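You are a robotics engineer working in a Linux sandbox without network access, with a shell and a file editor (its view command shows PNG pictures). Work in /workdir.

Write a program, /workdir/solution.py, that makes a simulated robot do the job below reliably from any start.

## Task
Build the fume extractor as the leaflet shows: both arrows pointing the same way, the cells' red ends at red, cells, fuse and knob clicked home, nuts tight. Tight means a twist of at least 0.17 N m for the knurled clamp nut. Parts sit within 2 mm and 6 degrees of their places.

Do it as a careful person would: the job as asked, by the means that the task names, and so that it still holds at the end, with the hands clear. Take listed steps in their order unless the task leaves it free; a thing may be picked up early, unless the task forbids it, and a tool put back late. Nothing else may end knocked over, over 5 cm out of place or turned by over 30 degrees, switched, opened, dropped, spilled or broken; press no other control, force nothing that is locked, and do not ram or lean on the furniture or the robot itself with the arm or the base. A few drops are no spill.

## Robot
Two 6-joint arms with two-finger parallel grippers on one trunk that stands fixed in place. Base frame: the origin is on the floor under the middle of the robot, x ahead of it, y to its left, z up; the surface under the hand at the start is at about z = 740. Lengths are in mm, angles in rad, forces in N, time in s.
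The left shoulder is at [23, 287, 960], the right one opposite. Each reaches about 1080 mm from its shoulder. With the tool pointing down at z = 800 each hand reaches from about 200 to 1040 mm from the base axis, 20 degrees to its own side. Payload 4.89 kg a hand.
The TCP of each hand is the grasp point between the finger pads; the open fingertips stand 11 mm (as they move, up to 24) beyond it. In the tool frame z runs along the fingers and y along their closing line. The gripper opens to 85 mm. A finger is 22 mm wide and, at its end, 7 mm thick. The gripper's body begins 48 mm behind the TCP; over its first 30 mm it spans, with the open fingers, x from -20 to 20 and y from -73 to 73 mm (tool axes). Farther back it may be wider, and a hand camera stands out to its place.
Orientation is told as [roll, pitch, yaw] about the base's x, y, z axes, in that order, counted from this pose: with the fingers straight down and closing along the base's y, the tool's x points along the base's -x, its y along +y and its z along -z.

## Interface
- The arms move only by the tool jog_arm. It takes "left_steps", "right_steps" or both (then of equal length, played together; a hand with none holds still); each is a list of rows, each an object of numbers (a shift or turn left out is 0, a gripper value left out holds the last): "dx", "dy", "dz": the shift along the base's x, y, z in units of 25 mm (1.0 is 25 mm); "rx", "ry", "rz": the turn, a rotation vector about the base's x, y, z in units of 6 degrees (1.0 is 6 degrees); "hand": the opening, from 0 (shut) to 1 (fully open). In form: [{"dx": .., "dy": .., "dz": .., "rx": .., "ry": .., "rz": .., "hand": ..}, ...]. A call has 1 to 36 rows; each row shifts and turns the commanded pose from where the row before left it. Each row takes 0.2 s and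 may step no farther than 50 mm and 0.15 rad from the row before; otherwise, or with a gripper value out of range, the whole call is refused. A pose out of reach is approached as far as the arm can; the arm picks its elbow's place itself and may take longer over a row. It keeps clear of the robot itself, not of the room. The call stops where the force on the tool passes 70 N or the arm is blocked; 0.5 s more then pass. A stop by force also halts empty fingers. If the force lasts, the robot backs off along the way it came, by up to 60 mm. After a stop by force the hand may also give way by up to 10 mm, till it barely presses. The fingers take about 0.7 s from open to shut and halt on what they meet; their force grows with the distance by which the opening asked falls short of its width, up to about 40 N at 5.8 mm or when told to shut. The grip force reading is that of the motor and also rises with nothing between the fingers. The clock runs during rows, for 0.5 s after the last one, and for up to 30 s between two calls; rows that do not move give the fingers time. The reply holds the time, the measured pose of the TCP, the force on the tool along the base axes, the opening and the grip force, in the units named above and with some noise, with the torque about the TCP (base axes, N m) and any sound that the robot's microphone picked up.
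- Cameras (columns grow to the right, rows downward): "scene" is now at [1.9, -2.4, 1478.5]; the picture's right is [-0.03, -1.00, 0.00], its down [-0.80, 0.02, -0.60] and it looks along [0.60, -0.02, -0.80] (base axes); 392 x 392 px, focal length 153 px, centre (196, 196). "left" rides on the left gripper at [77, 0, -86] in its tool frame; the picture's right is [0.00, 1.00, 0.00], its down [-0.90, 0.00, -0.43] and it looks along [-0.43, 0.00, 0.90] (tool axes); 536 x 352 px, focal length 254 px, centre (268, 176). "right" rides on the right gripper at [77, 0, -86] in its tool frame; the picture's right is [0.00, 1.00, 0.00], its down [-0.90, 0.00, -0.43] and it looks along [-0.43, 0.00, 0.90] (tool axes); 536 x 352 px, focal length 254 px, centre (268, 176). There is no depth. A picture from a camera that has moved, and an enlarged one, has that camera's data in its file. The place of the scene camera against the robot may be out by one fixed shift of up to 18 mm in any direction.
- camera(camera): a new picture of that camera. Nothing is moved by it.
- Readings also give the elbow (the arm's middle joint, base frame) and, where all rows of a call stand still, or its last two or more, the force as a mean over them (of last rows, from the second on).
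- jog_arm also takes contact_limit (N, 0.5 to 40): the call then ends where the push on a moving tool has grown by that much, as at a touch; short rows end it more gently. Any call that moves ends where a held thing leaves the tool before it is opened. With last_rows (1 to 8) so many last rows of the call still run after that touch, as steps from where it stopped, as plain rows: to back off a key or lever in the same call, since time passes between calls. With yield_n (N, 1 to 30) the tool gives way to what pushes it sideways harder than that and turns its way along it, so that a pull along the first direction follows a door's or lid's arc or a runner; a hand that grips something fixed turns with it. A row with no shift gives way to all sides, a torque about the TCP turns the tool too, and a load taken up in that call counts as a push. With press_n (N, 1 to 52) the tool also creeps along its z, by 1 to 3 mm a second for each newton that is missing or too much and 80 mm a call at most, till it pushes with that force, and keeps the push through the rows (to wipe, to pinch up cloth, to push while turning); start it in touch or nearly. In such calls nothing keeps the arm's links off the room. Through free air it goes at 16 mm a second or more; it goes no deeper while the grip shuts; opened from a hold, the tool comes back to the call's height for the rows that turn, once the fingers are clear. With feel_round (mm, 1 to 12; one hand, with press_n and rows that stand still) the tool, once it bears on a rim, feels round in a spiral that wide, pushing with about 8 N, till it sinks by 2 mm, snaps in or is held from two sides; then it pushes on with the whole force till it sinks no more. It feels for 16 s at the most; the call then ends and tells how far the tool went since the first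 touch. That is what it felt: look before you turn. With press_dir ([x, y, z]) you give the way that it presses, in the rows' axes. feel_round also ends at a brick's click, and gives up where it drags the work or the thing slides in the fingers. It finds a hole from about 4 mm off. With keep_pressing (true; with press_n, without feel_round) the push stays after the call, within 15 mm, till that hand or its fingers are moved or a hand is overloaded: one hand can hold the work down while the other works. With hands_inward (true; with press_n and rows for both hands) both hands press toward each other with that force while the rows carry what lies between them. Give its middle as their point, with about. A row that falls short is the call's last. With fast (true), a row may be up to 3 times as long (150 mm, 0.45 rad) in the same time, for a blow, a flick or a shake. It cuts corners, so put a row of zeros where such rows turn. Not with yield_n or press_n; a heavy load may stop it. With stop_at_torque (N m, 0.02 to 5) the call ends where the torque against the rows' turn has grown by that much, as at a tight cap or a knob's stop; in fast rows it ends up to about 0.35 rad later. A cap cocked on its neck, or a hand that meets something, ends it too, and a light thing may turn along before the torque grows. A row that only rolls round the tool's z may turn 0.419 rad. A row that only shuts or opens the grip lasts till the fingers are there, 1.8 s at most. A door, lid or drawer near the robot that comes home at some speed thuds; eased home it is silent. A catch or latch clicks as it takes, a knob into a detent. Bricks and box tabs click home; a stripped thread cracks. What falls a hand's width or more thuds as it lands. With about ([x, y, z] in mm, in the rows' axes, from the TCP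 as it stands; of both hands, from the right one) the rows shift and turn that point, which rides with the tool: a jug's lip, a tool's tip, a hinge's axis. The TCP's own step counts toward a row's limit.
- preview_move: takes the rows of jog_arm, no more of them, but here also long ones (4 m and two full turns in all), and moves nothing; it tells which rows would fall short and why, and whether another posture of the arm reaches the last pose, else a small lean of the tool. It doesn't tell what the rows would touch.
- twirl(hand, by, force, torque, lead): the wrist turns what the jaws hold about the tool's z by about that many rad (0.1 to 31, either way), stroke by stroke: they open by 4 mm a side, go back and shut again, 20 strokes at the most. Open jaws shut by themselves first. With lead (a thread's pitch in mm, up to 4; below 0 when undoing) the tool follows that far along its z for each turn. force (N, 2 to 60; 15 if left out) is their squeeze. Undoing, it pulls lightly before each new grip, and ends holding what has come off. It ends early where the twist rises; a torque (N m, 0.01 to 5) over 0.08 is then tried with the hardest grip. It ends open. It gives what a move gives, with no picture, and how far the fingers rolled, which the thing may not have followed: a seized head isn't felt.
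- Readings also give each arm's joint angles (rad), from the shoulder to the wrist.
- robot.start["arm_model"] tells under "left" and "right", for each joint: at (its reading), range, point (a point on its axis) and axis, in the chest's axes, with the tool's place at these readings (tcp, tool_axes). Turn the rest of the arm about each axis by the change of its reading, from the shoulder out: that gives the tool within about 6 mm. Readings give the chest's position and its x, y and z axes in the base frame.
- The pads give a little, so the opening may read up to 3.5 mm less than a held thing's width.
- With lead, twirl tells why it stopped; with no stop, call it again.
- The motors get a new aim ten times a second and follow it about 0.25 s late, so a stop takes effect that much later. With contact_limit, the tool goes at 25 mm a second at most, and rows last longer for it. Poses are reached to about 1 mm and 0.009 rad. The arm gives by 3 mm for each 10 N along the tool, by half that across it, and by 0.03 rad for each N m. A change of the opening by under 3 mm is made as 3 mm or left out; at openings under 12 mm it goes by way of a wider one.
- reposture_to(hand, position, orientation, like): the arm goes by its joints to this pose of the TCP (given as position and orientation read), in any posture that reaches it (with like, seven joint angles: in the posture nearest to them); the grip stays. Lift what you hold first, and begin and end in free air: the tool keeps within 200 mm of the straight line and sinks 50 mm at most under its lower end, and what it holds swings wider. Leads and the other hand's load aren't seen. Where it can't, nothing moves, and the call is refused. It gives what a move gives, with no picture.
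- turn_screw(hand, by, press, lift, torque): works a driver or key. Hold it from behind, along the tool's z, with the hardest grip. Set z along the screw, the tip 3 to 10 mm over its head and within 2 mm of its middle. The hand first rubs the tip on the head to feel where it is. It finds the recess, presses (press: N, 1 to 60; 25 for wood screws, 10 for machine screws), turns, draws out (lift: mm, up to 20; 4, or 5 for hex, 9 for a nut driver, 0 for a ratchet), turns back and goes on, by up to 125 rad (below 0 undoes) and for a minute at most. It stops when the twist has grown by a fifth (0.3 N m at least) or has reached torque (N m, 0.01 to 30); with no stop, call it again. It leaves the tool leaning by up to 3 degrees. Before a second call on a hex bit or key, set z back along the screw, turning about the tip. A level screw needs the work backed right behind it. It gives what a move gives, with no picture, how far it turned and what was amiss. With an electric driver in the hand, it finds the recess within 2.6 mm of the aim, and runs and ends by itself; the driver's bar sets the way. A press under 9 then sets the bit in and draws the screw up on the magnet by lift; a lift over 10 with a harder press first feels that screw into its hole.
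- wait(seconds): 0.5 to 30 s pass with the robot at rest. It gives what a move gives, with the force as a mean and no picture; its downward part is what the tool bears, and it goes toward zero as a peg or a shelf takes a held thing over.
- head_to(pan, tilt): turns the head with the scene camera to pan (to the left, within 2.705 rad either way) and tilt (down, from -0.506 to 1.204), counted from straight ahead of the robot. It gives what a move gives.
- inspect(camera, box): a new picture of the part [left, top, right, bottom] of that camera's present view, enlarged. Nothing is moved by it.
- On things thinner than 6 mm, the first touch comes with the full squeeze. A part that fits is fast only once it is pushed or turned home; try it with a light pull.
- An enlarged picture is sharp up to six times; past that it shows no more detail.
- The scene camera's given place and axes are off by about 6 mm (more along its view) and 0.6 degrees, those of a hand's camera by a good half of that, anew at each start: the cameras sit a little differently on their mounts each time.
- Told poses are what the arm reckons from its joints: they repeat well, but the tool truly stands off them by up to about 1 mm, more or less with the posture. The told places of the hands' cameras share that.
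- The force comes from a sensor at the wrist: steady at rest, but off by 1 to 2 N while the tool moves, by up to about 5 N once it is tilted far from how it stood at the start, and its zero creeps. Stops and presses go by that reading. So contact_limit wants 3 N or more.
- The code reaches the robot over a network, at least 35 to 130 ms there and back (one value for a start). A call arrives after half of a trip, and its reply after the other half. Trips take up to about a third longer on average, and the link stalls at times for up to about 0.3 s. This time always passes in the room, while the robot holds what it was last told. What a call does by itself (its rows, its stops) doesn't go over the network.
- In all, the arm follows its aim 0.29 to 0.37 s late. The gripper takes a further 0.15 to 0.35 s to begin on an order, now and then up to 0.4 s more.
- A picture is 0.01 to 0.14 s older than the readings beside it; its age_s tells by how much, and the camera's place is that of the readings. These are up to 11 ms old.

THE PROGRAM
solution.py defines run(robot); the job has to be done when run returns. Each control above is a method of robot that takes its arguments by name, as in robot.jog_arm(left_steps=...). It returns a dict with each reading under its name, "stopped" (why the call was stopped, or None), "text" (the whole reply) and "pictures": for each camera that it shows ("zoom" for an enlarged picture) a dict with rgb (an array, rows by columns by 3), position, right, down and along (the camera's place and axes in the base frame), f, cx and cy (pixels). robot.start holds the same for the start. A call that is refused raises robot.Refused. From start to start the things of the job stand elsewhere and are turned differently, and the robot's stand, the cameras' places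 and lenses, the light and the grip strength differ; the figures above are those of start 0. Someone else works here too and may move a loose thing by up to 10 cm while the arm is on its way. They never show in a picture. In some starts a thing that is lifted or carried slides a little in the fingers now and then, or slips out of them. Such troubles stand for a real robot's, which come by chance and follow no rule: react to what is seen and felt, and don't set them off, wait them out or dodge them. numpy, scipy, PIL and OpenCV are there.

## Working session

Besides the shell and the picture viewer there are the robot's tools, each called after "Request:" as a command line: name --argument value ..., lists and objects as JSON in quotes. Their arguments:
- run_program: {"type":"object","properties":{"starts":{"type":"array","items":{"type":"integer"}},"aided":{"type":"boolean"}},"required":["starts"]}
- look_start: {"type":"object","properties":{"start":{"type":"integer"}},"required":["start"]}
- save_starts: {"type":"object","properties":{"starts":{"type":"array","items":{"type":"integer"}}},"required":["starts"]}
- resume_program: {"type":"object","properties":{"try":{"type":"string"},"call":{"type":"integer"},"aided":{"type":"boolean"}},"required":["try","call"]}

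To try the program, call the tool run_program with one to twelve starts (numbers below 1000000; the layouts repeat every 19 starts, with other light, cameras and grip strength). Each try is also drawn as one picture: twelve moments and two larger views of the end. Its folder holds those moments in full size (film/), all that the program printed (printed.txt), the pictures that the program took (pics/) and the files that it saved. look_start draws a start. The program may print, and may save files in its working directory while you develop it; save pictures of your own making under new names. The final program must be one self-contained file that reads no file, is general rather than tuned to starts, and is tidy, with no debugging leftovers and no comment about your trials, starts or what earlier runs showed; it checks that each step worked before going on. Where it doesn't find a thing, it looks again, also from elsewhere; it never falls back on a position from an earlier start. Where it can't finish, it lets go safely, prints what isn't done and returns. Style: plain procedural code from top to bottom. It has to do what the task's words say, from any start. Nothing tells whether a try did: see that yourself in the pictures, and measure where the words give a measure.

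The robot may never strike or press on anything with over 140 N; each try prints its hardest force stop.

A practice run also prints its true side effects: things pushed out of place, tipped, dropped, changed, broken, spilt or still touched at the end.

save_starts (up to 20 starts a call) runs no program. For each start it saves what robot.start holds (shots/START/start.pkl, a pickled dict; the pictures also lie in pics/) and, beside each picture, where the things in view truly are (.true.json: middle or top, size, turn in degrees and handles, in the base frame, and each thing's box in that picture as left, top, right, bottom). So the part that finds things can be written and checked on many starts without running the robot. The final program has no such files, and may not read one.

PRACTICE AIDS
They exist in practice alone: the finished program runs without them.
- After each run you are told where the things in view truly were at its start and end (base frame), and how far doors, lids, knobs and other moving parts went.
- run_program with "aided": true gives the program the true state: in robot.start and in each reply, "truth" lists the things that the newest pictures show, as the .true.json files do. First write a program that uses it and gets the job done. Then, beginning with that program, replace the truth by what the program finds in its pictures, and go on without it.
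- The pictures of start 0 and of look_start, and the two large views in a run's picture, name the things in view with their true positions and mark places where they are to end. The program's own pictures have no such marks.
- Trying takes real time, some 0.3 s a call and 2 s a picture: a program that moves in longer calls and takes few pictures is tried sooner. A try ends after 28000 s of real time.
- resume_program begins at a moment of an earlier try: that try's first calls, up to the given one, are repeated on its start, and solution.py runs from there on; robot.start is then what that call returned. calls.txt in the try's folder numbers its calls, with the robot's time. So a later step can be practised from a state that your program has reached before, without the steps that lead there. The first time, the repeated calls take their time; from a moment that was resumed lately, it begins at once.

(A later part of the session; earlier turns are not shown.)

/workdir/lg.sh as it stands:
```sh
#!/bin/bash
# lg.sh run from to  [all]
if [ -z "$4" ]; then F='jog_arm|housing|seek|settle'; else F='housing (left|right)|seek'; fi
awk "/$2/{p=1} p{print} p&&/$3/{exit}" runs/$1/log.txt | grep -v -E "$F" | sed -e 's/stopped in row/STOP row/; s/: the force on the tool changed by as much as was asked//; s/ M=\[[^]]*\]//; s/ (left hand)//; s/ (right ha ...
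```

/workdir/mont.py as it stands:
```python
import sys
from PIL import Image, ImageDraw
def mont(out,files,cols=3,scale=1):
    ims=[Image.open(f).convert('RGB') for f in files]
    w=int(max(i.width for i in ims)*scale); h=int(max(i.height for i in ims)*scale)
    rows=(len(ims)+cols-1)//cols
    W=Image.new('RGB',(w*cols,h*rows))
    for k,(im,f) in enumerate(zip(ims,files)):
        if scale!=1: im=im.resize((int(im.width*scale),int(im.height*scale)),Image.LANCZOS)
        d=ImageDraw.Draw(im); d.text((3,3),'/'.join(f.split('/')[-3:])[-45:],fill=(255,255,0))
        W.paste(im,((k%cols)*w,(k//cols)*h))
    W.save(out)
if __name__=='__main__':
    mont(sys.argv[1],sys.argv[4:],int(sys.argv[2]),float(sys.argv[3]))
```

Request:
run_program --starts '[39,41,43,45,46,47]'

```text
start 39: the program ran to its end; ended at 1638 s after 817 calls; force stops 0; side effects: none; picture: runs/018_start39/film.png
truly, at the start (base frame, mm): wire guard middle [643.0, 205.0, 780.0], turned 0.0 degrees; dust filter middle [745.0, 205.0, 780.0], turned 0.0 degrees; pleated filter middle [835.0, 205.0, 780.0], turned 0.0 degrees; carbon filter middle [599.0, 205.0, 780.0], turned 0.0 degrees; fan insert middle [693.0, 205.0, 780.0], turned 0.0 degrees; wire guard middle [789.0, 205.0, 780.0], turned 0.0 degrees; duct cover middle [789.0, -115.0, 771.0], turned 0.0 degrees; lithium cell middle [685.0, -115.0, 763.0], turned -90.0 degrees; knurled clamp nut middle [502.0, -124.0, 748.0], turned -126.0 degrees; lithium cell middle [625.0, -122.0, 759.0], turned -169.0 degrees; knurled clamp nut middle [539.0, -202.0, 748.0], turned 66.0 degrees; flat fuse middle [525.0, -46.0, 742.0], turned -100.0 degrees; speed control knob middle [606.0, -60.0, 758.0], turned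 -147.0 degrees; yellow towel middle [711.0, 431.0, 762.0], its own corners [[763.0, 542.0, 747.0], [667.0, 530.0, 741.0], [650.0, 473.0, 749.0], [789.0, 339.0, 741.0]], 20% lying open; extractor housing middle [723.0, 45.0, 787.0], turned -90.0 degrees; extractor kit board middle [721.0, 45.0, 752.0], turned -90.0 degrees
truly, at the end (base frame, mm): wire guard middle [755.0, -19.0, 785.0], turned -90.0 degrees; dust filter middle [755.0, 90.0, 785.0], turned 90.0 degrees; fan insert middle [755.0, 9.0, 785.0], turned -90.0 degrees; wire guard middle [755.0, 108.0, 785.0], turned 90.0 degrees; duct cover middle [755.0, 45.0, 829.0], turned 90.0 degrees; lithium cell middle [695.0, 81.0, 768.0], turned -90.0 degrees; knurled clamp nut middle [716.0, -13.0, 828.0], turned -6.0 degrees; lithium cell middle [662.0, 81.0, 768.0], turned -90.0 degrees; knurled clamp nut middle [795.0, 103.0, 828.0], turned -162.0 degrees; flat fuse middle [673.0, 17.0, 786.0], turned -90.0 degrees; speed control knob middle [673.0, -13.0, 784.0], turned -107.0 degrees; teal t-shirt middle [668.0, -529.0, 786.0], its own corners (two of the hem, then the upper outer ends) [[569.0, -486.0, 742.0], [601.0, -505.0, 741.0], [571.0, -569.0, 770.0], [571.0, -554.0, 744.0]], the middle of its top edge [726.0, -550.0, 818.0], 12% lying open; yellow towel middle [711.0, 431.0, 762.0], its own corners [[763.0, 542.0, 747.0], [667.0, 530.0, 741.0], [650.0, 473.0, 749.0], [789.0, 339.0, 741.0]], 20% lying open
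FAILED []
t 1638 real 2428 cpu 410 notes survey(fan) DROP(fan) put_in(fan) survey(fan) DROP(wire guard) put_in(wire guard) survey(wire guard) rearrange(cell) DROP(fuse) put_in(fuse) survey(fuse) DROP(nut) put_in(nut) survey(nut)

start 41: the program ran to its end; ended at 3380 s after 1715 calls; force stops 0; side effects: none; picture: runs/018_start41/film.png
truly, at the start (base frame, mm): wire guard middle [643.0, 155.0, 780.0], turned 0.0 degrees; dust filter middle [745.0, 155.0, 780.0], turned 0.0 degrees; pleated filter middle [835.0, 155.0, 780.0], turned 0.0 degrees; carbon filter middle [599.0, 155.0, 780.0], turned 0.0 degrees; fan insert middle [836.0, 62.0, 780.0], turned -12.0 degrees; wire guard middle [789.0, 155.0, 780.0], turned 0.0 degrees; duct cover middle [781.0, -215.0, 767.0], turned 98.0 degrees; lithium cell middle [685.0, -165.0, 763.0], turned -90.0 degrees; knurled clamp nut middle [599.0, -145.0, 758.0], turned -90.0 degrees; lithium cell middle [645.0, -165.0, 763.0], turned -90.0 degrees; knurled clamp nut middle [507.0, -199.0, 748.0], turned -102.0 degrees; flat fuse middle [573.0, -33.0, 752.0], turned 115.0 degrees; speed control knob middle [520.0, -51.0, 748.0], turned 112.0 degrees; extractor housing middle [723.0, -5.0, 787.0], turned -90.0 degrees; yellow towel middle [711.0, 381.0, 762.0], its own corners [[763.0, 492.0, 747.0], [667.0, 480.0, 741.0], [650.0, 423.0, 749.0], [789.0, 289.0, 741.0]], 20% lying open; extractor kit board middle [721.0, -5.0, 752.0], turned -90.0 degrees
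truly, at the end (base frame, mm): wire guard middle [756.0, -68.0, 785.0], turned 90.0 degrees; dust filter middle [755.0, 40.0, 785.0], turned 90.0 degrees; pleated filter middle [756.0, 16.0, 785.0], turned 90.0 degrees; carbon filter middle [755.0, -9.0, 785.0], turned 90.0 degrees; fan insert middle [755.0, -41.0, 785.0], turned -90.0 degrees; wire guard middle [769.0, 95.0, 755.0], turned 103.0 degrees; duct cover middle [755.0, -5.0, 829.0], turned -90.0 degrees; lithium cell middle [696.0, 31.0, 768.0], turned -91.0 degrees; knurled clamp nut middle [716.0, -63.0, 828.0], turned 20.0 degrees; lithium cell middle [663.0, 31.0, 768.0], turned -90.0 degrees; knurled clamp nut middle [795.0, 53.0, 828.0], turned 46.0 degrees; flat fuse middle [674.0, -33.0, 786.0], turned 90.0 degrees; speed control knob middle [674.0, -63.0, 784.0], turned 141.0 degrees; yellow towel middle [711.0, 381.0, 762.0], its own corners [[763.0, 492.0, 747.0], [667.0, 480.0, 741.0], [650.0, 423.0, 749.0], [789.0, 289.0, 741.0]], 20% lying open; teal t-shirt middle [668.0, -579.0, 786.0], its own corners (two of the hem, then the upper outer ends) [[569.0, -536.0, 742.0], [601.0, -555.0, 741.0], [571.0, -619.0, 770.0], [571.0, -604.0, 744.0]], the middle of its top edge [726.0, -600.0, 818.0], 12% lying open
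FAILED ['inlet guard']
t 3380 real 4886 cpu 1078 notes survey(fan) put_in(fan) survey(fan) put_in(dust filter) survey(dust filter) DROP(wire guard) put_in(wire guard) survey(wire guard) rearrange(wire guard) put_in(wire guard) survey(wire guard) put_in(wire guard) survey(wire guard) take(wire guard) take(wire guard) take(wire guard) take(wire guard) survey(wire guard) take(wire guard) study(wire guard) survey(wire guard) take(wire guard) take(wire guard) take(wire guard) survey(wire guard) take(wire guard) take(wire guard) take(wire guard) DROP(cell) put_in(cell) survey(cell) study(cell) survey(cell) study(cell) survey(cell) study(cell) survey(cell) DROP(knob) put_in(knob) survey(knob) put_in(cover)

start 43: the program ran to its end; ended at 2164 s after 1046 calls; force stops 0; side effects: none; picture: runs/018_start43/film.png
truly, at the start (base frame, mm): wire guard middle [543.0, 55.0, 780.0], turned 0.0 degrees; dust filter middle [645.0, 55.0, 780.0], turned 0.0 degrees; pleated filter middle [735.0, 55.0, 780.0], turned 0.0 degrees; carbon filter middle [499.0, 55.0, 780.0], turned 0.0 degrees; fan insert middle [589.0, 112.0, 780.0], turned -115.0 degrees; wire guard middle [689.0, 55.0, 780.0], turned 0.0 degrees; duct cover middle [689.0, -265.0, 771.0], turned 0.0 degrees; lithium cell middle [586.0, -265.0, 763.0], turned -90.0 degrees; knurled clamp nut middle [461.0, -238.0, 749.0], turned -10.0 degrees; lithium cell middle [524.0, -252.0, 759.0], turned -32.0 degrees; knurled clamp nut middle [444.0, -364.0, 748.0], turned -56.0 degrees; flat fuse middle [435.0, -110.0, 742.0], turned 179.0 degrees; speed control knob middle [438.0, -200.0, 748.0], turned -89.0 degrees; extractor housing middle [623.0, -105.0, 787.0], turned -90.0 degrees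; teal t-shirt middle [568.0, -679.0, 786.0], its own corners (two of the hem, then the upper outer ends) [[469.0, -636.0, 742.0], [501.0, -654.0, 741.0], [471.0, -718.0, 770.0], [471.0, -704.0, 744.0]], the middle of its top edge [626.0, -700.0, 818.0], 12% lying open; extractor kit board middle [621.0, -105.0, 752.0], turned -90.0 degrees
truly, at the end (base frame, mm): wire guard middle [655.0, -168.0, 785.0], turned 90.0 degrees; dust filter middle [654.0, -59.0, 785.0], turned 90.0 degrees; fan insert middle [655.0, -140.0, 785.0], turned -90.0 degrees; wire guard middle [654.0, -41.0, 785.0], turned 90.0 degrees; duct cover middle [654.0, -104.0, 829.0], turned 90.0 degrees; lithium cell middle [562.0, -69.0, 768.0], turned -90.0 degrees; knurled clamp nut middle [694.0, -47.0, 828.0], turned 68.0 degrees; lithium cell middle [595.0, -69.0, 768.0], turned -90.0 degrees; knurled clamp nut middle [615.0, -163.0, 828.0], turned 35.0 degrees; flat fuse middle [573.0, -133.0, 786.0], turned 90.0 degrees; speed control knob middle [573.0, -163.0, 784.0], turned -23.0 degrees; teal t-shirt middle [568.0, -679.0, 786.0], its own corners (two of the hem, then the upper outer ends) [[469.0, -636.0, 742.0], [501.0, -654.0, 741.0], [471.0, -718.0, 770.0], [471.0, -704.0, 744.0]], the middle of its top edge [626.0, -700.0, 818.0], 12% lying open; yellow towel middle [611.0, 281.0, 762.0], its own corners [[663.0, 392.0, 747.0], [567.0, 380.0, 741.0], [550.0, 323.0, 749.0], [689.0, 189.0, 741.0]], 20% lying open
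FAILED []
t 2164 real 3309 cpu 607 notes survey(fan) DROP(pleated filter) put_in(pleated filter) survey(pleated filter) study(pleated filter) survey(pleated filter) rearrange(pleated filter) take(pleated filter) rearrange(cell) DROP(cell) put_in(cell) survey(cell) DROP(cover) put_in(cover) survey(cover) DROP(nut) put_in(nut) survey(nut) rearrange(nut) rearrange(nut)

start 45: the program ran to its end; ended at 8141 s after 4823 calls; force stops 0; side effects: none; picture: runs/018_start45/film.png
truly, at the start (base frame, mm): wire guard middle [593.0, 205.0, 780.0], turned 0.0 degrees; dust filter middle [695.0, 205.0, 780.0], turned 0.0 degrees; pleated filter middle [785.0, 205.0, 780.0], turned 0.0 degrees; carbon filter middle [549.0, 205.0, 780.0], turned 0.0 degrees; fan insert middle [643.0, 205.0, 780.0], turned 0.0 degrees; wire guard middle [739.0, 205.0, 780.0], turned 0.0 degrees; duct cover middle [739.0, -115.0, 771.0], turned 0.0 degrees; lithium cell middle [635.0, -115.0, 763.0], turned -90.0 degrees; knurled clamp nut middle [500.0, -98.0, 748.0], turned 120.0 degrees; lithium cell middle [595.0, -115.0, 763.0], turned -90.0 degrees; knurled clamp nut middle [501.0, -176.0, 748.0], turned -64.0 degrees; flat fuse middle [467.0, 135.0, 742.0], turned 17.0 degrees; speed control knob middle [536.0, -35.0, 758.0], turned 6.0 degrees; yellow towel middle [661.0, 431.0, 762.0], its own corners [[713.0, 542.0, 747.0], [617.0, 530.0, 741.0], [600.0, 473.0, 749.0], [739.0, 339.0, 741.0]], 20% lying open; extractor housing middle [673.0, 45.0, 787.0], turned -90.0 degrees; extractor kit board middle [671.0, 45.0, 752.0], turned -90.0 degrees
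truly, at the end (base frame, mm): wire guard middle [571.0, 65.0, 754.0], turned -93.0 degrees; dust filter middle [473.0, 198.0, 781.0], turned 90.0 degrees; pleated filter middle [473.0, 174.0, 781.0], turned 90.0 degrees; carbon filter middle [371.0, 180.0, 760.0], turned -82.0 degrees; fan insert middle [473.0, 117.0, 781.0], turned -90.0 degrees; wire guard middle [473.0, 89.0, 781.0], turned 90.0 degrees; duct cover middle [706.0, 46.0, 763.0], turned 90.0 degrees; lithium cell middle [413.0, -80.0, 749.0], turned 30.0 degrees; knurled clamp nut middle [383.0, -29.0, 748.0], turned 134.0 degrees; lithium cell middle [446.0, 30.0, 749.0], turned -153.0 degrees; knurled clamp nut middle [444.0, -154.0, 748.0], turned -44.0 degrees; speed control knob middle [392.0, 94.0, 775.0], turned 129.0 degrees; teal t-shirt middle [618.0, -529.0, 786.0], its own corners (two of the hem, then the upper outer ends) [[519.0, -486.0, 742.0], [551.0, -505.0, 741.0], [521.0, -569.0, 770.0], [521.0, -554.0, 744.0]], the middle of its top edge [676.0, -550.0, 818.0], 12% lying open; yellow towel middle [661.0, 431.0, 762.0], its own corners [[713.0, 542.0, 747.0], [617.0, 530.0, 741.0], [600.0, 473.0, 749.0], [739.0, 339.0, 741.0]], 20% lying open
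r) study(carbon filter) survey(carbon filter) survey(carbon filter) study(carbon filter) survey(carbon filter) survey(carbon filter) study(carbon filter) survey(carbon filter) DROP(wire guard) put_in(wire guard) survey(wire guard) shove(wire guard) rearrange(wire guard) survey(wire guard) shove(wire guard) rearrange(wire guard) shove(wire guard) rearrange(wire guard) shove(wire guard) rearrange(wire guard) survey(wire guard) shove(wire guard) rearrange(wire guard) survey(wire guard) shove(wire guard) rearrange(wire guard) survey(wire guard) shove(wire guard) rearrange(wire guard) survey(wire guard) shove(wire guard) rearrange(wire guard) survey(wire guard) shove(wire guard) rearrange(wire guard) survey(wire guard) shove(wire guard) rearrange(wire guard) put_in(cell) put_in(cell) put_in(cell) put_in(cell) survey(cell) rearrange(cell) rearrange(cell) rearrange(cell) rearrange(cell) rearrange(cell) rearrange(cell) rearrange(cell) rearrange(cell) rearrange(cell) rearrange(cell) rearrange(cell) rearrange(cell) put_in(cell) survey(cell) put_in(cell) survey(cell) put_in(cell) put_in(cell) put_in(cell) put_in(cell) put_in(cell) put_in(cell) put_in(cell) survey(cell) rearrange(cell) rearrange(cell) rearrange(cell) rearrange(cell) rearrange(cell) rearrange(cell) rearrange(cell) DROP(fuse) put_in(fuse) survey(fuse) take(fuse) rearrange(fuse) take(fuse) rearrange(fuse) survey(fuse) take(fuse) rearrange(fuse) rearrange(fuse) rearrange(fuse) rearrange(fuse) rearrange(fuse) rearrange(fuse) rearrange(fuse) rearrange(fuse) rearrange(fuse) rearrange(fuse) rearrange(fuse) rearrange(fuse) rearrange(fuse) DROP(knob) put_in(knob) survey(knob) rearrange(knob) put_in(knob) put_in(knob) survey(knob) put_in(knob) put_in(knob) put_in(knob) take(knob) survey(knob) study(knob) survey(knob) study(knob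) survey(knob) take(knob) take(knob) put_in(cover) put_in(cover) put_in(cover) survey(cover) study(cover) survey(cover) survey(cover) put_in(cover) put_in(cover) put_in(cover) survey(cover) survey(cover) survey(cover) put_in(nut) put_in(nut) put_in(nut) put_in(nut) put_in(nut) survey(nut) put_in(nut) survey(nut) put_in(nut) put_in(nut) put_in(nut) put_in(nut) put_in(nut) put_in(nut) put_in(nut) survey(nut) put_in(nut) survey(nut) put_in(nut) put_in(nut) put_in(nut) put_in(nut) put_in(nut) put_in(nut) put_in(nut) survey(nut) put_in(nut) survey(nut) put_in(nut) put_in(nut) put_in(nut) put_in(nut) put_in(nut) put_in(nut) put_in(nut) survey(nut) put_in(nut) survey(nut) put_in(nut) put_in(nut)

start 46: the program ran to its end; ended at 1929 s after 1016 calls; force stops 0; side effects: none; picture: runs/018_start46/film.png
truly, at the start (base frame, mm): wire guard middle [593.0, 105.0, 780.0], turned 0.0 degrees; dust filter middle [695.0, 105.0, 780.0], turned 0.0 degrees; pleated filter middle [785.0, 105.0, 780.0], turned 0.0 degrees; carbon filter middle [549.0, 105.0, 780.0], turned 0.0 degrees; fan insert middle [643.0, 105.0, 780.0], turned 0.0 degrees; wire guard middle [739.0, 105.0, 780.0], turned 0.0 degrees; duct cover middle [739.0, -215.0, 771.0], turned 0.0 degrees; lithium cell middle [635.0, -215.0, 763.0], turned -90.0 degrees; lithium cell middle [595.0, -215.0, 763.0], turned -90.0 degrees; knurled clamp nut middle [550.0, -320.0, 748.0], turned 16.0 degrees; flat fuse middle [530.0, -92.0, 752.0], turned 92.0 degrees; speed control knob middle [500.0, -113.0, 748.0], turned -35.0 degrees; teal t-shirt middle [618.0, -629.0, 786.0], its own corners (two of the hem, then the upper outer ends) [[519.0, -586.0, 742.0], [551.0, -605.0, 741.0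], [521.0, -669.0, 770.0], [521.0, -654.0, 744.0]], the middle of its top edge [676.0, -650.0, 818.0], 12% lying open; yellow towel middle [661.0, 331.0, 762.0], its own corners [[713.0, 442.0, 747.0], [617.0, 430.0, 741.0], [600.0, 373.0, 749.0], [739.0, 239.0, 741.0]], 20% lying open; extractor housing middle [673.0, -55.0, 787.0], turned -90.0 degrees; extractor kit board middle [671.0, -55.0, 752.0], turned -90.0 degrees
truly, at the end (base frame, mm): wire guard middle [706.0, -118.0, 785.0], turned 90.0 degrees; dust filter middle [705.0, -9.0, 785.0], turned -90.0 degrees; fan insert middle [705.0, -90.0, 785.0], turned -90.0 degrees; wire guard middle [705.0, 9.0, 785.0], turned 90.0 degrees; duct cover middle [706.0, -55.0, 829.0], turned 90.0 degrees; lithium cell middle [613.0, -18.0, 768.0], turned -90.0 degrees; knurled clamp nut middle [666.0, -112.0, 828.0], turned -142.0 degrees; lithium cell middle [646.0, -18.0, 768.0], turned -90.0 degrees; knurled clamp nut middle [745.0, 4.0, 828.0], turned 128.0 degrees; flat fuse middle [624.0, -82.0, 786.0], turned 89.0 degrees; speed control knob middle [624.0, -112.0, 784.0], turned -119.0 degrees; yellow towel middle [661.0, 331.0, 762.0], its own corners [[713.0, 442.0, 747.0], [617.0, 430.0, 741.0], [600.0, 373.0, 749.0], [739.0, 239.0, 741.0]], 20% lying open; teal t-shirt middle [618.0, -629.0, 786.0], its own corners (two of the hem, then the upper outer ends) [[519.0, -586.0, 742.0], [551.0, -605.0, 741.0], [521.0, -669.0, 770.0], [521.0, -654.0, 744.0]], the middle of its top edge [676.0, -650.0, 818.0], 12% lying open
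FAILED []
t 1929 real 2689 cpu 488 notes survey(fan) DROP(fan) put_in(fan) survey(fan) rearrange(fan) DROP(dust filter) put_in(dust filter) survey(dust filter) DROP(cell) put_in(cell) survey(cell) rearrange(cell) study(knob) survey(knob) DROP(nut) put_in(nut) survey(nut) rearrange(nut) put_in(nut)

start 47: the program ran to its end; ended at 1598 s after 807 calls; force stops 0; side effects: none; picture: runs/018_start47/film.png
truly, at the start (base frame, mm): wire guard middle [593.0, 155.0, 780.0], turned 0.0 degrees; dust filter middle [695.0, 155.0, 780.0], turned 0.0 degrees; pleated filter middle [785.0, 155.0, 780.0], turned 0.0 degrees; carbon filter middle [549.0, 155.0, 780.0], turned 0.0 degrees; fan insert middle [643.0, 155.0, 780.0], turned 0.0 degrees; wire guard middle [739.0, 155.0, 780.0], turned 0.0 degrees; duct cover middle [739.0, -165.0, 771.0], turned 0.0 degrees; lithium cell middle [635.0, -165.0, 763.0], turned -90.0 degrees; knurled clamp nut middle [474.0, -151.0, 748.0], turned 78.0 degrees; lithium cell middle [595.0, -165.0, 763.0], turned -90.0 degrees; knurled clamp nut middle [547.0, -234.0, 749.0], turned -139.0 degrees; flat fuse middle [571.0, -23.0, 752.0], turned -179.0 degrees; speed control knob middle [495.0, -93.0, 748.0], turned -158.0 degrees; yellow towel middle [661.0, 381.0, 762.0], its own corners [[713.0, 493.0, 747.0], [617.0, 480.0, 741.0], [600.0, 423.0, 749.0], [739.0, 289.0, 741.0]], 20% lying open; teal t-shirt middle [618.0, -579.0, 786.0], its own corners (two of the hem, then the upper outer ends) [[519.0, -536.0, 742.0], [551.0, -554.0, 741.0], [521.0, -618.0, 770.0], [521.0, -604.0, 744.0]], the middle of its top edge [676.0, -600.0, 818.0], 12% lying open; extractor housing middle [673.0, -5.0,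 787.0], turned -90.0 degrees
truly, at the end (base frame, mm): wire guard middle [705.0, -69.0, 785.0], turned 90.0 degrees; dust filter middle [705.0, 40.0, 785.0], turned 90.0 degrees; fan insert middle [705.0, -41.0, 785.0], turned -90.0 degrees; wire guard middle [705.0, 58.0, 785.0], turned 90.0 degrees; duct cover middle [705.0, -5.0, 829.0], turned 90.0 degrees; lithium cell middle [612.0, 31.0, 768.0], turned -90.0 degrees; knurled clamp nut middle [665.0, -63.0, 828.0], turned -158.0 degrees; lithium cell middle [645.0, 31.0, 768.0], turned -90.0 degrees; knurled clamp nut middle [745.0, 53.0, 828.0], turned 5.0 degrees; flat fuse middle [623.0, -33.0, 786.0], turned 90.0 degrees; speed control knob middle [623.0, -63.0, 784.0], turned -75.0 degrees; teal t-shirt middle [618.0, -579.0, 786.0], its own corners (two of the hem, then the upper outer ends) [[519.0, -536.0, 742.0], [551.0, -554.0, 741.0], [521.0, -618.0, 770.0], [521.0, -604.0, 744.0]], the middle of its top edge [676.0, -600.0, 818.0], 12% lying open; yellow towel middle [661.0, 381.0, 762.0], its own corners [[713.0, 493.0, 747.0], [617.0, 480.0, 741.0], [600.0, 423.0, 749.0], [739.0, 289.0, 741.0]], 20% lying open
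FAILED []
t 1598 real 2360 cpu 374 notes survey(fan) DROP(pleated filter) put_in(pleated filter) survey(pleated filter) DROP(wire guard) put_in(wire guard) survey(wire guard) DROP(cell) put_in(cell) survey(cell) rearrange(fuse) DROP(cover) put_in(cover) survey(cover)
```

```bash
cd /workdir; W=165 ./lg.sh 018_start45 '======= carbon' '======= done carbon' | head -90
```

```text
[ 288.0 c194] ======= carbon filter
[ 288.0 c194] >> study carbon filter
[ 301.5 c198] recognise carbon filter 2 w 0.88 sup 0.89 col 0.99 n 454 at [-124.38  159.97   30.34] up [ 0. -0.  1.] 0.7s o065_r_carbon_filter.jpg
[ 301.5 c198] recognise carbon filter 2 w 0.88 sup 0.89 col 0.99 n 454 at [-124.38  159.97   30.34] up [ 0. -0.  1.] 9.3s o066_r_carbon_filter.jpg
[ 301.5 c198] << study True
[ 301.5 c198] plan carbon filter 1.7s cost 33.6 left hold 0/6 take 3.0 short 0 wide 22
[ 301.5 c198] >> take carbon filter
[ 318.2 c205] << take True
[ 318.2 c205] >> put_in carbon filter
[ 324.6 c208] DROPPED carbon filter
[ 324.6 c208] << put_in False
[ 324.6 c208] >> put_down carbon filter
[ 327.4 c210] << put_down None
[ 327.4 c210] >> survey carbon filter
[ 444.8 c277] << survey None
[ 444.8 c277] >> study carbon filter
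[ 452.9 c281] recognise carbon filter 2 w 0.00 sup 0.16 col 0.00 n 581 at [ 53.47 -64.99  33.75] up [0.1  0.6  0.79] 0.9s o088_r_carbon_filter.jpg
[ 452.9 c281] recognise carbon filter 2 w 0.00 sup 0.32 col 0.00 n 321 at [ 73.67 -59.34  33.86] up [ 0.04 -0.02  1.  ] 5.8s o089_r_carbon_filter.jpg
[ 452.9 c281] << study False
[ 452.9 c281] >> survey carbon filter
[ 568.4 c350] << survey None
[ 568.4 c350] >> survey carbon filter
[ 682.8 c422] << survey None
[ 682.8 c422] >> study carbon filter
[ 690.8 c426] recognise carbon filter 2 w 0.00 sup 0.18 col 0.00 n 580 at [ 52.8  -67.05  37.1 ] up [0.14 0.58 0.8 ] 0.6s o135_r_carbon_filter.jpg
[ 690.8 c426] recognise carbon filter 2 w 0.00 sup 0.33 col 0.00 n 322 at [ 73.61 -59.52  34.09] up [ 0.03 -0.03  1.  ] 6.9s o136_r_carbon_filter.jpg
[ 690.8 c426] << study False
[ 690.8 c426] >> survey carbon filter
[ 804.6 c498] << survey None
[ 804.6 c498] >> survey carbon filter
[ 854.3 c538] << survey None
[ 854.3 c538] >> study carbon filter
[ 866.0 c542] recognise carbon filter 2 w 0.00 sup 0.12 col 0.00 n 613 at [ 58.28 -80.59  35.7 ] up [0.06 0.39 0.92] 0.7s o178_r_carbon_filter.jpg
[ 866.0 c542] recognise carbon filter 2 w 0.00 sup 0.37 col 0.00 n 326 at [ 72.25 -60.93  37.1 ] up [ 0.03 -0.04  1.  ] 6.6s o179_r_carbon_filter.jpg
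[ 866.0 c542] << study False
[ 866.0 c542] >> survey carbon filter
[ 989.7 c615] << survey None
[ 989.7 c615] ======= done carbon filter False []
```

View /workdir/runs/018_start45/film.png

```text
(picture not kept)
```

```bash
cd /workdir; r=runs/018_start45; sed -n '/c208\]/,/c350\]/p' $r/log.txt | grep -E 'seek carbon|DROPPED|c20[89]\]' | cut -c1-170; ls $r/pics | head -3; ls $r/pics | wc -l; grep -n -E '^ *(21[0-9]|22[0-9]|23[0-9]|24[0-9])\b' $r/calls.txt | cut -c1-100 | head -40
```

```text
[ 324.6 c208]    jog_arm 1  l p=[ 31.5  -4.2 149.4] o=[-0.1 -0.1 -0.2] F=[-0.2, 0.2, 0.3] M=[-0.03, 0.0, -0.01] w=0.0 g=36.0 
[ 324.6 c208] DROPPED carbon filter
[ 324.6 c208] << put_in False
[ 324.6 c208] >> put_down carbon filter
[ 326.1 c209]    jog_arm 1  l p=[ 31.5  -4.2 149.4] o=[-0.1 -0.1 -0.2] F=[-0.2, 0.4, 0.3] M=[-0.04, 0.0, 0.0] w=11.9 g=0.1 
[ 333.7 c216] seek carbon filter w 0.22 sup 0.56 col 0.77 n 183 at [50.08 -6.65 85.97] up [-0.07  0.61  0.79] 
[ 359.2 c232] seek carbon filter w 0.09 sup 0.33 col 0.57 n 335 at [15.98 -9.89 96.58] up [0.   0.15 0.99] 
[ 359.2 c233] seek carbon filter w 0.00 sup 0.35 col 0.00 n 159 at [-127.89  140.22   34.77] up [ 0.3  -0.14  0.94] 
[ 359.2 c234] seek carbon filter w 0.23 sup 0.68 col 0.67 n 332 at [ 25.73 -16.06  66.43] up [ 0.05 -0.16  0.99] 
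[ 359.2 c235] seek carbon filter w 0.18 sup 0.23 col 0.80 n 332 at [41.02 -4.81 92.56] up [-0.07  0.28  0.96] 
[ 385.9 c248] seek carbon filter w 0.15 sup 0.24 col 0.62 n 394 at [ 30.85   9.3  102.27] up [-0.26  0.02  0.96] 
[ 385.9 c249] seek carbon filter w 0.00 sup 0.62 col 0.00 n 194 at [-118.71  167.13   32.88] up [-0.15  0.28  0.95] 
[ 385.9 c250] seek carbon filter w 0.31 sup 0.79 col 0.77 n 225 at [ 67.   -84.28  30.29] up [0.09 0.63 0.77] o085_s_carbon_filter.jpg
[ 405.1 c258] seek carbon filter w 0.00 sup 0.52 col 0.00 n 143 at [-131.22  166.84   30.04] up [-0.   -0.33  0.94] 
[ 405.1 c259] seek carbon filter w 0.23 sup 0.64 col 0.72 n 349 at [ 12.54 -18.06  91.91] up [-0.15  0.08  0.99] 
[ 411.7 c262] seek carbon filter w 0.23 sup 0.34 col 0.70 n 331 at [ 31.54 -11.   100.48] up [-0.2  -0.07  0.98] 
[ 411.7 c263] seek carbon filter w 0.00 sup 0.23 col 0.00 n 256 at [-100.29  134.93   30.72] up [-0.05  0.09  0.99] 
[ 411.7 c264] seek carbon filter w 0.20 sup 0.58 col 0.70 n 179 at [20.11 -7.18 48.77] up [-0.14 -0.02  0.99] 
[ 422.2 c267] seek carbon filter w 0.08 sup 0.33 col 0.50 n 281 at [47.07 -1.6  94.79] up [ 0.15 -0.06  0.99] 
[ 422.2 c268] seek carbon filter w 0.00 sup 0.26 col 0.00 n 324 at [-111.72  145.36   32.22] up [0.16 0.12 0.98] 
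[ 422.2 c269] seek carbon filter w 0.24 sup 0.26 col 0.92 n 394 at [-14.35 -28.99  90.14] up [0.03 0.74 0.67] 
[ 422.2 c270] seek carbon filter w 0.17 sup 0.40 col 0.84 n 179 at [ 52.68 -18.28  92.92] up [-0.11 -0.2   0.97] 
[ 460.3 c286] seek carbon filter w 0.00 sup 0.17 col 0.00 n 360 at [ 45.59 -71.54  49.75] up [0.18 0.57 0.8 ] 
[ 460.3 c287] seek carbon filter w 0.25 sup 0.56 col 0.90 n 92 at [49.57 -7.47 87.26] up [-0.09  0.65  0.75] 
[ 485.6 c303] seek carbon filter w 0.00 sup 0.32 col 0.00 n 167 at [ 73.87 -71.13  28.06] up [-0.    0.73  0.69] 
[ 485.6 c304] seek carbon filter w 0.00 sup 0.37 col 0.00 n 92 at [-127.4   140.62   33.53] up [ 0.29 -0.15  0.94] 
[ 485.6 c305] seek carbon filter w 0.22 sup 0.68 col 0.65 n 332 at [ 26.05 -15.47  64.67] up [ 0.05 -0.16  0.99] 
[ 485.6 c306] seek carbon filter w 0.13 sup 0.60 col 0.68 n 280 at [ 27.62 -20.13  89.89] up [-0.01  0.16  0.99] 
[ 511.9 c320] seek carbon filter w 0.61 sup 0.79 col 0.77 n 228 at [ 66.69 -83.83  30.29] up [0.09 0.63 0.77] o110_s_carbon_filter.jpg
[ 511.9 c321] seek carbon filter w 0.00 sup 0.64 col 0.00 n 194 at [-119.22  159.15   31.36] up [-0.08  0.28  0.96] 
[ 511.9 c322] seek carbon filter w 0.23 sup 0.69 col 0.67 n 134 at [ 71.37 -83.25  30.39] up [0.2  0.62 0.76] 
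[ 531.0 c330] seek carbon filter w 0.01 sup 0.24 col 0.07 n 271 at [ 75.63 -75.8   39.26] up [-0.02  0.67  0.75] 
[ 531.0 c331] seek carbon filter w 0.00 sup 0.53 col 0.00 n 92 at [-130.75  163.38   31.45] up [ 0.01 -0.36  0.93] 
[ 535.6 c334] seek carbon filter w 0.00 sup 0.17 col 0.00 n 345 at [ 62.03 -62.51  46.53] up [-0.01  0.66  0.75] 
[ 535.6 c335] seek carbon filter w 0.00 sup 0.27 col 0.00 n 243 at [-98.93 130.33  31.66] up [-0.14  0.08  0.99] 
[ 535.6 c336] seek carbon filter w 0.16 sup 0.39 col 0.82 n 234 at [-2.92 -5.86 36.2 ] up [-0.01 -0.09  1.  ] 
[ 545.9 c339] seek carbon filter w 0.01 sup 0.16 col 0.05 n 381 at [ 55.82 -63.12  54.81] up [0.11 0.63 0.77] 
[ 545.9 c340] seek carbon filter w 0.00 sup 0.34 col 0.00 n 178 at [-116.03  158.11   28.33] up [0.04 0.47 0.88] 
[ 545.9 c341] seek carbon filter w 0.23 sup 0.27 col 0.85 n 361 at [ -9.18 -30.43  96.87] up [0.1  0.51 0.86] 
[ 545.9 c342] seek carbon filter w 0.18 sup 0.42 col 0.84 n 92 at [ 52.34 -20.67  92.73] up [-0.12 -0.26  0.96] 
[ 563.9 c348] seek carbon filter w 0.00 sup 0.15 col 0.00 n 370 at [ 53.36 -78.09  41.37] up [0.12 0.43 0.89] 
000_left.json
000_left.png
000_right.json
4846
210:210 327.4 s jog_arm
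211:211 331.1 s jog_arm
212:212 333.7 s jog_arm
213:213 333.8 s camera
214:214 334.0 s inspect
215:215 334.4 s inspect
216:216 334.9 s inspect
217:217 337.3 s inspect
218:218 337.9 s inspect
219:219 338.3 s inspect
220:220 339.5 s inspect
221:221 340.9 s inspect
222:222 341.2 s inspect
223:223 341.6 s inspect
224:224 343.1 s inspect
225:225 344.6 s inspect
226:226 346.4 s inspect
227:227 348.7 s inspect
228:228 351.1 s inspect
229:229 353.6 s inspect
230:230 359.2 s jog_arm
231:231 359.3 s camera
232:232 359.5 s inspect
233:233 359.9 s inspect
234:234 360.2 s inspect
235:235 362.1 s inspect
236:236 364.9 s inspect
237:237 365.4 s inspect
238:238 365.8 s inspect
239:239 366.4 s inspect
240:240 366.8 s inspect
241:241 369.3 s inspect
242:242 371.9 s inspect
243:243 374.5 s inspect
244:244 377.0 s inspect
245:245 383.2 s jog_arm
246:246 385.9 s jog_arm
247:247 385.9 s camera
248:248 386.1 s inspect
249:249 386.6 s inspect
```

```bash
cd /workdir; r=runs/018_start45; ls $r/pics | grep -v json | sed -n '135,175p' | tr '\n' ' '; ls $r/pics | grep -E '^(23[45]|25[019]|26[04])_' | tr '\n' ' '
```

```text
1112_zoom.png 1117_zoom.png 1118_zoom.png 1119_zoom.png 1123_zoom.png 1124_zoom.png 1125_zoom.png 1133_zoom.png 1134_zoom.png 1135_zoom.png 1138_zoom.png 1139_zoom.png 113_zoom.png 1140_zoom.png 1143_zoom.png 1144_zoom.png 1145_zoom.png 1148_zoom.png 1149_zoom.png 114_zoom.png 1150_zoom.png 115_zoom.png 1165_zoom.png 1167_zoom.png 1171_zoom.png 1179_zoom.png 1180_zoom.png 1181_zoom.png 1184_zoom.png 1185_zoom.png 1186_zoom.png 1189_zoom.png 1190_zoom.png 1191_zoom.png 1194_zoom.png 1195_zoom.png 1196_zoom.png 1201_zoom.png 1202_zoom.png 1203_zoom.png 1206_zoom.png 234_zoom.json 234_zoom.png 250_zoom.json 250_zoom.png 251_zoom.json 251_zoom.png 259_zoom.json 259_zoom.png 260_zoom.json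 260_zoom.png 264_zoom.json 264_zoom.png 
```

```bash
cd /workdir; r=runs/018_start45/pics; python3 mont.py /tmp/m.jpg 3 0.8 $r/214_zoom.png $r/231_*t.png $r/234_zoom.png $r/235_zoom.png $r/250_zoom.png $r/260_zoom.png
```

```text
Traceback (most recent call last):
  File "/workdir/mont.py", line 14, in <module>
    mont(sys.argv[1],sys.argv[4:],int(sys.argv[2]),float(sys.argv[3]))
    ~~~~^^^^^^^^^^^^^^^^^^^^^^^^^^^^^^^^^^^^^^^^^^^^^^^^^^^^^^^^^^^^^^
  File "/workdir/mont.py", line 4, in mont
    ims=[Image.open(f).convert('RGB') for f in files]
         ~~~~~~~~~~^^^
FileNotFoundError: [Errno 2] No such file or directory: 'runs/018_start45/pics/231_*t.png'
```

View /tmp/m.jpg

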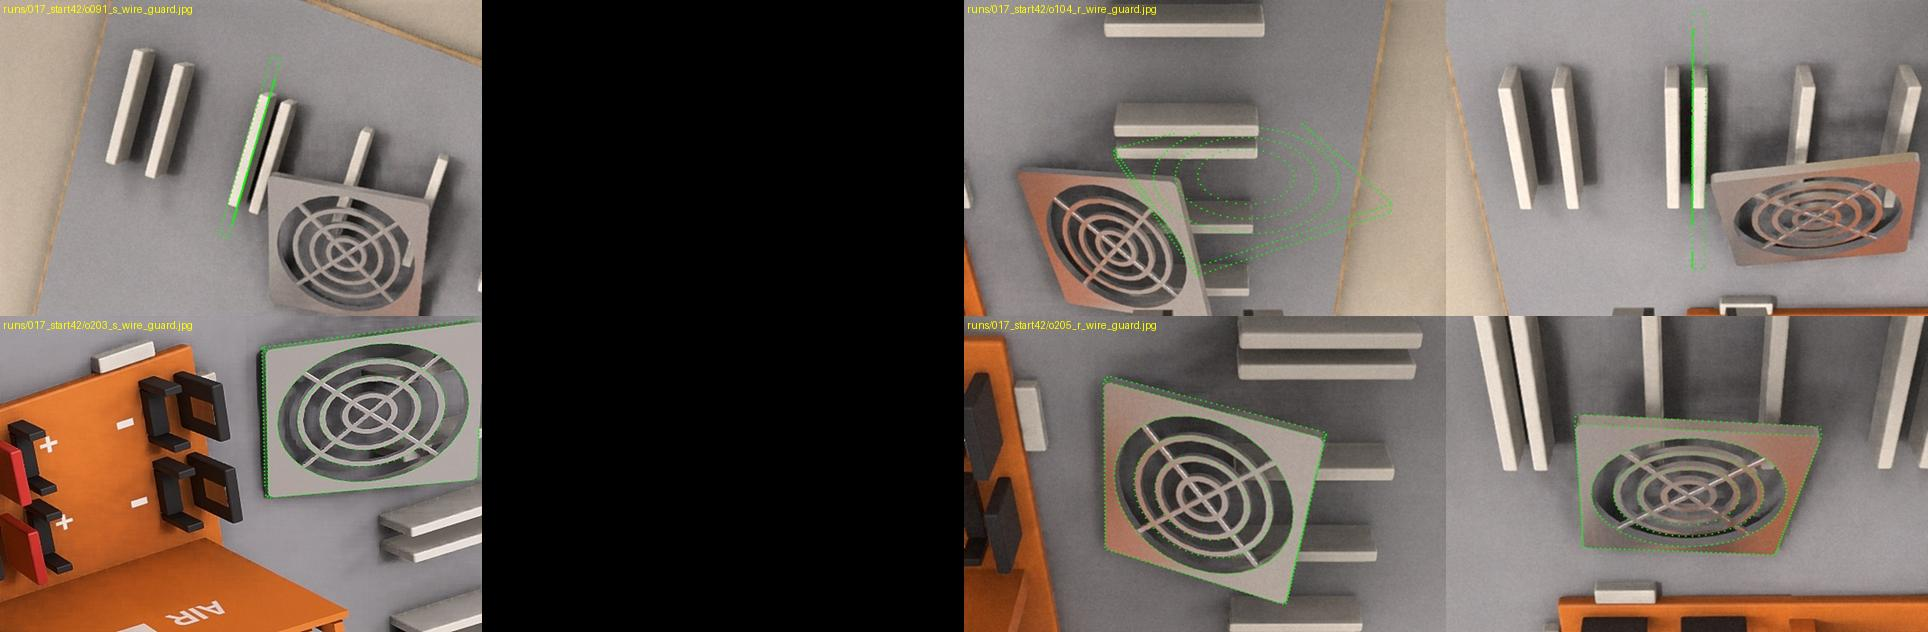

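```bash
cd /workdir; r=runs/018_start45; ls $r/pics | grep -v json | sort -n | awk -F_ '$1>205 && $1<330' | tr '\n' ' '; python3 mont.py /tmp/m.jpg 3 0.7 $r/pics/234_zoom.png $r/pics/250_zoom.png $r/pics/260_zoom.png $r/pics/264_zoom.png $r/o085* $r/o110*
```

```text
207_zoom.png 208_zoom.png 209_zoom.png 212_zoom.png 213_zoom.png 214_zoom.png 223_zoom.png 225_zoom.png 226_zoom.png 229_zoom.png 231_zoom.png 234_zoom.png 248_right.png 249_zoom.png 250_zoom.png 251_zoom.png 252_zoom.png 253_zoom.png 254_zoom.png 255_zoom.png 256_zoom.png 257_zoom.png 258_zoom.png 259_zoom.png 260_zoom.png 261_zoom.png 262_zoom.png 263_zoom.png 264_zoom.png 267_right.png 268_zoom.png 269_zoom.png 270_zoom.png 271_zoom.png 272_zoom.png 273_zoom.png 274_zoom.png 275_zoom.png 276_zoom.png 277_zoom.png 278_zoom.png 279_zoom.png 281_zoom.png 284_left.png 285_zoom.png 286_zoom.png 287_zoom.png 288_zoom.png 292_right.png 295_left.png 296_zoom.png 297_zoom.png 299_left.png 300_zoom.png 301_zoom.png 302_zoom.png 305_left.png 306_zoom.png 307_zoom.png 308_zoom.png 309_zoom.png 311_left.png 314_right.png 317_right.png 319_zoom.png 321_zoom.png 323_right.png 324_zoom.png 325_zoom.png 326_zoom.png 327_zoom.png 328_zoom.png 329_zoom.png 
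```

View /tmp/m.jpg

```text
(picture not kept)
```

```bash
cd /workdir; grep -H -B1 'held thing left' runs/01[4-8]*/log.txt | grep -v '^--' | sed -e 's/runs.//; s/.log.txt//; s/ F=.* w=/ w=/; s/: the held thing.*//; s/ o=\[[^]]*\]//' | cut -c1-150 | head -70
```

```text
014_start11-[ 115.0 c71]    jog_arm 1  r p=[ -37.2 -159.2   31.5] w=18.5 g=32.4 
014_start11:[ 116.8 c72]    jog_arm 4  r p=[ -36.6 -159.1   53.9] w=0.0 g=25.9 stopped in row 4 (right hand)
017_start42-[ 372.1 c225]    jog_arm 3  l p=[-78.7 159.5 165.7] w=2.9 g=31.8 
017_start42:[ 373.7 c226]    jog_arm 12  l p=[-36.7  75.2 165.8] w=0.0 g=29.8 heard: thud | stopped in row 5 (left hand)
017_start52-[ 540.0 c341] >> put_in cell
017_start52:[ 541.7 c342]    jog_arm 2  r p=[ -78.1 -159.9   97.8] w=0.0 g=24.9 stopped in row 2 (right hand)
018_start41-[ 115.3 c66] >> put_in fan
018_start41:[ 117.2 c67]    jog_arm 3  l p=[112.9  67.2 167.1] w=0.0 g=18.5 heard: thud | stopped in row 3 (left hand)
018_start41-[ 281.1 c160] >> put_in dust filter
018_start41:[ 282.9 c161]    jog_arm 3  l p=[ 22.4 161.3 164.5] w=0.0 g=19.5 stopped in row 3 (left hand)
018_start41-[ 759.8 c450]    jog_arm 3  l p=[-79.5 161.7 165.1] w=2.8 g=19.9 
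018_start41:[ 761.6 c451]    jog_arm 12  l p=[-27.7 115.5 165.3] w=0.0 g=19.7 heard: thud | stopped in row 6 (left hand)
018_start41-[ 847.5 c502] >> line_up 
018_start41:[ 850.1 c503]    jog_arm 2  l p=[ 33.2  79.2 135. ] w=49.2 g=0.1 stopped in row 2 (left hand)
018_start45-[2082.8 c1279] >> put_in cell
018_start45:[2084.5 c1280]    jog_arm 3  l p=[-290.3   25.7  114.4] w=0.0 g=36.9 stopped in row 3 (left hand)
018_start45-[2578.2 c1537] >> put_in cell
018_start45:[2579.6 c1538]    jog_arm 2  l p=[-233.9  -47.    85.1] w=0.0 g=36.0 stopped in row 2 (left hand)
018_start45-[5903.4 c3498]    jog_arm 3  l p=[-260.2 -199.8  116.5] w=40.0 g=44.3 
018_start45:[5906.1 c3499]    jog_arm 10  l p=[ 33.5   0.6 121.3] w=28.8 g=0.0 heard: thud | stopped in row 10 (left hand)
```

```bash
cd /workdir; W=150 ./lg.sh 018_start41 '======= inlet guard' '======= done inlet' | grep -v -E '>> (study|survey|put_down)|<< (survey|put_down)' | awk '/recognise/{l=$0; next} l{print l; l=""} {print}' | head -90
```

```text
[ 596.1 c369] ======= inlet guard
[ 609.1 c373] recognise wire guard 2 w 0.72 sup 0.72 col 1.00 n 715 at [ 65.61 160.11  29.93] up [-0. -0.  1.] 10.2s o140_r_wire_guard.jpg
[ 609.1 c373] << study True
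[ 609.1 c373] plan wire guard 0.2s cost 30.1 left hold 0/6 take 3.0 short 0 wide 15
[ 609.1 c373] >> take wire guard
[ 624.9 c380] << take True
[ 624.9 c380] >> put_in wire guard
[ 631.3 c383] DROPPED wire guard
[ 631.3 c383] << put_in False
[ 686.3 c419] recognise wire guard 2 w 0.84 sup 0.84 col 1.00 n 790 at [-52.98  91.73  15.43] up [0.01 0.88 0.48] 4.4s o159_r_wire_guard.jpg
[ 686.3 c419] << study True
[ 686.3 c419] plan wire guard 1.3s None
[ 686.3 c419] >> rearrange wire guard
[ 686.3 c419] plan wire guard 0.7s None
[ 686.3 c419] plan wire guard 0.6s None
[ 686.3 c419] plan wire guard 1.0s cost 19.4 left hold 6/6 take 6.1 short 0 wide 72
[ 686.3 c419] >> take wire guard
[ 709.9 c427] << take True
[ 720.8 c433] << rearrange True
[ 742.2 c442] recognise wire guard 2 w 0.69 sup 0.69 col 1.00 n 485 at [-80.   161.03  29.95] up [ 0. -0.  1.] 5.7s o166_r_wire_guard.jpg
[ 742.2 c442] << study True
[ 742.2 c442] plan wire guard 0.3s cost 30.0 left hold 1/6 take 2.9 short 0 wide 15
[ 742.2 c442] >> take wire guard
[ 758.1 c449] << take True
[ 758.1 c449] >> put_in wire guard
[ 761.6 c451] << put_in False
[ 816.3 c487] recognise wire guard 2 w 0.83 sup 0.83 col 1.00 n 792 at [-37.69 142.26  15.81] up [0. 1. 0.] 5.4s o185_r_wire_guard.jpg
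[ 816.3 c487] << study True
[ 816.3 c487] plan wire guard 0.4s cost 90.1 left hold 5/6 take 13.0 short 0 wide 72
[ 816.3 c487] >> take wire guard
[ 840.1 c496] << take True
[ 840.1 c496] >> put_in wire guard
[ 847.5 c502] hold True change in tool [ 0.25  0.91  0.25  0.21 -0.14  0.6 ]
[ 847.5 c502] >> line_up 
[ 850.1 c503] << line_up False
[ 850.1 c503] << put_in False
[1070.8 c612] recognise wire guard 2 w 0.51 sup 0.51 col 1.00 n 458 at [-152.69  155.62   70.73] up [-0.   -0.01  1.  ] 3.9s o235_r_wire_guard.jpg
[1070.8 c612] << study True
[1070.8 c612] plan wire guard 0.3s cost 36.0 left hold 0/6 take 3.0 short 0 wide 15
[1070.8 c612] >> take wire guard
[1087.7 c620] << take False
[1096.5 c625] recognise wire guard 2 w 0.49 sup 0.49 col 1.00 n 517 at [-135.46  162.33   19.92] up [0.01 0.54 0.84] 5.0s o239_r_wire_guard.jpg
[1096.5 c625] << study True
[1096.5 c625] plan wire guard 0.6s cost 36.1 left hold 1/6 take 3.0 short 0 wide 15
[1096.5 c625] >> take wire guard
[1112.8 c633] << take False
[1133.9 c642] recognise wire guard 2 w 0.47 sup 0.47 col 1.00 n 588 at [-153.77  168.82   82.08] up [ 0.21 -0.02  0.98] 5.0s o246_r_wire_guard.jpg
[1133.9 c642] << study True
[1133.9 c642] plan wire guard 0.3s cost 43.5 left hold 0/6 take 4.5 short 0 wide 15
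[1133.9 c642] >> take wire guard
[1150.0 c650] << take False
[1170.7 c659] recognise wire guard 2 w 0.59 sup 0.59 col 1.00 n 822 at [-153.35  165.83  105.25] up [ 0.19 -0.01  0.98] 4.2s o253_r_wire_guard.jpg
[1170.7 c659] << study True
[1170.7 c659] plan wire guard 0.4s cost 43.2 left hold 1/6 take 4.2 short 0 wide 15
[1170.7 c659] >> take wire guard
[1186.6 c667] << take False
[1383.4 c765] recognise wire guard 2 w 0.42 sup 0.45 col 0.93 n 702 at [-121.69 -219.07   28.14] up [ 0.04 -0.01  1.  ] 4.9s o299_r_wire_guard.jpg
[1383.4 c765] << study True
[1383.4 c765] plan wire guard 0.3s cost 49.4 right hold 0/6 take 2.6 short 0 wide 15
[1383.4 c765] >> take wire guard
[1401.6 c773] << take False
[1408.4 c778] recognise wire guard 2 w 0.33 sup 0.37 col 0.88 n 633 at [-111.5  -219.38    7.36] up [ 0.1  -0.04  0.99] 4.1s o303_r_wire_guard.jpg
[1408.4 c778] << study False
[1603.1 c874] recognise wire guard 2 w 0.28 sup 0.28 col 1.00 n 520 at [ -79.03 -201.56   24.03] up [-0.01  0.6   0.8 ] 4.6s o345_r_wire_guard.jpg
[1603.1 c874] << study True
[1603.1 c874] plan wire guard 0.5s cost 53.7 right hold 1/6 take 6.9 short 0 wide 15
[1603.1 c874] >> take wire guard
[1622.1 c882] << take False
[1629.7 c887] recognise wire guard 2 w 0.46 sup 0.48 col 0.95 n 691 at [ -80.44 -200.66   25.49] up [-0.    0.59  0.8 ] 4.0s o349_r_wire_guard.jpg
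[1629.7 c887] << study True
[1629.7 c887] plan wire guard 0.6s cost 59.4 right hold 0/6 take 6.7 short 0 wide 15
[1629.7 c887] >> take wire guard
[1648.5 c895] << take False
[1656.2 c900] recognise wire guard 2 w 0.44 sup 0.46 col 0.94 n 713 at [ -80.42 -201.83   23.95] up [-0.15  0.59  0.79] 3.9s o353_r_wire_guard.jpg
[1656.2 c900] << study True
[1656.2 c900] plan wire guard 0.5s cost 59.4 right hold 1/6 take 6.6 short 0 wide 15
[1656.2 c900] >> take wire guard
[1674.8 c908] << take False
[1715.9 c936] recognise wire guard 2 w 0.41 sup 0.41 col 0.98 n 676 at [ -80.01 -202.52   23.67] up [-0.01  0.59  0.81] 3.8s o370_r_wire_guard.jpg
[1715.9 c936] << study True
[1715.9 c936] plan wire guard 0.5s cost 65.4 right hold 0/6 take 6.7 short 0 wide 15
[1715.9 c936] >> take wire guard
[1734.3 c944] << take False
[1742.0 c949] recognise wire guard 2 w 0.40 sup 0.44 col 0.91 n 677 at [-100.04 -216.51   27.56] up [-0.07 -0.1   0.99] 4.0s o374_r_wire_guard.jpg
[1742.0 c949] << study True
[1742.0 c949] plan wire guard 0.6s cost 65.5 right hold 1/6 take 6.7 short 0 wide 15
[1742.0 c949] >> take wire guard
[1761.0 c957] << take False
[1768.8 c962] recognise wire guard 2 w 0.43 sup 0.46 col 0.93 n 677 at [ -80.22 -201.58   24.1 ] up [-0.07  0.59  0.8 ] 4.0s o378_r_wire_guard.jpg
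[1768.8 c962] << study True
```

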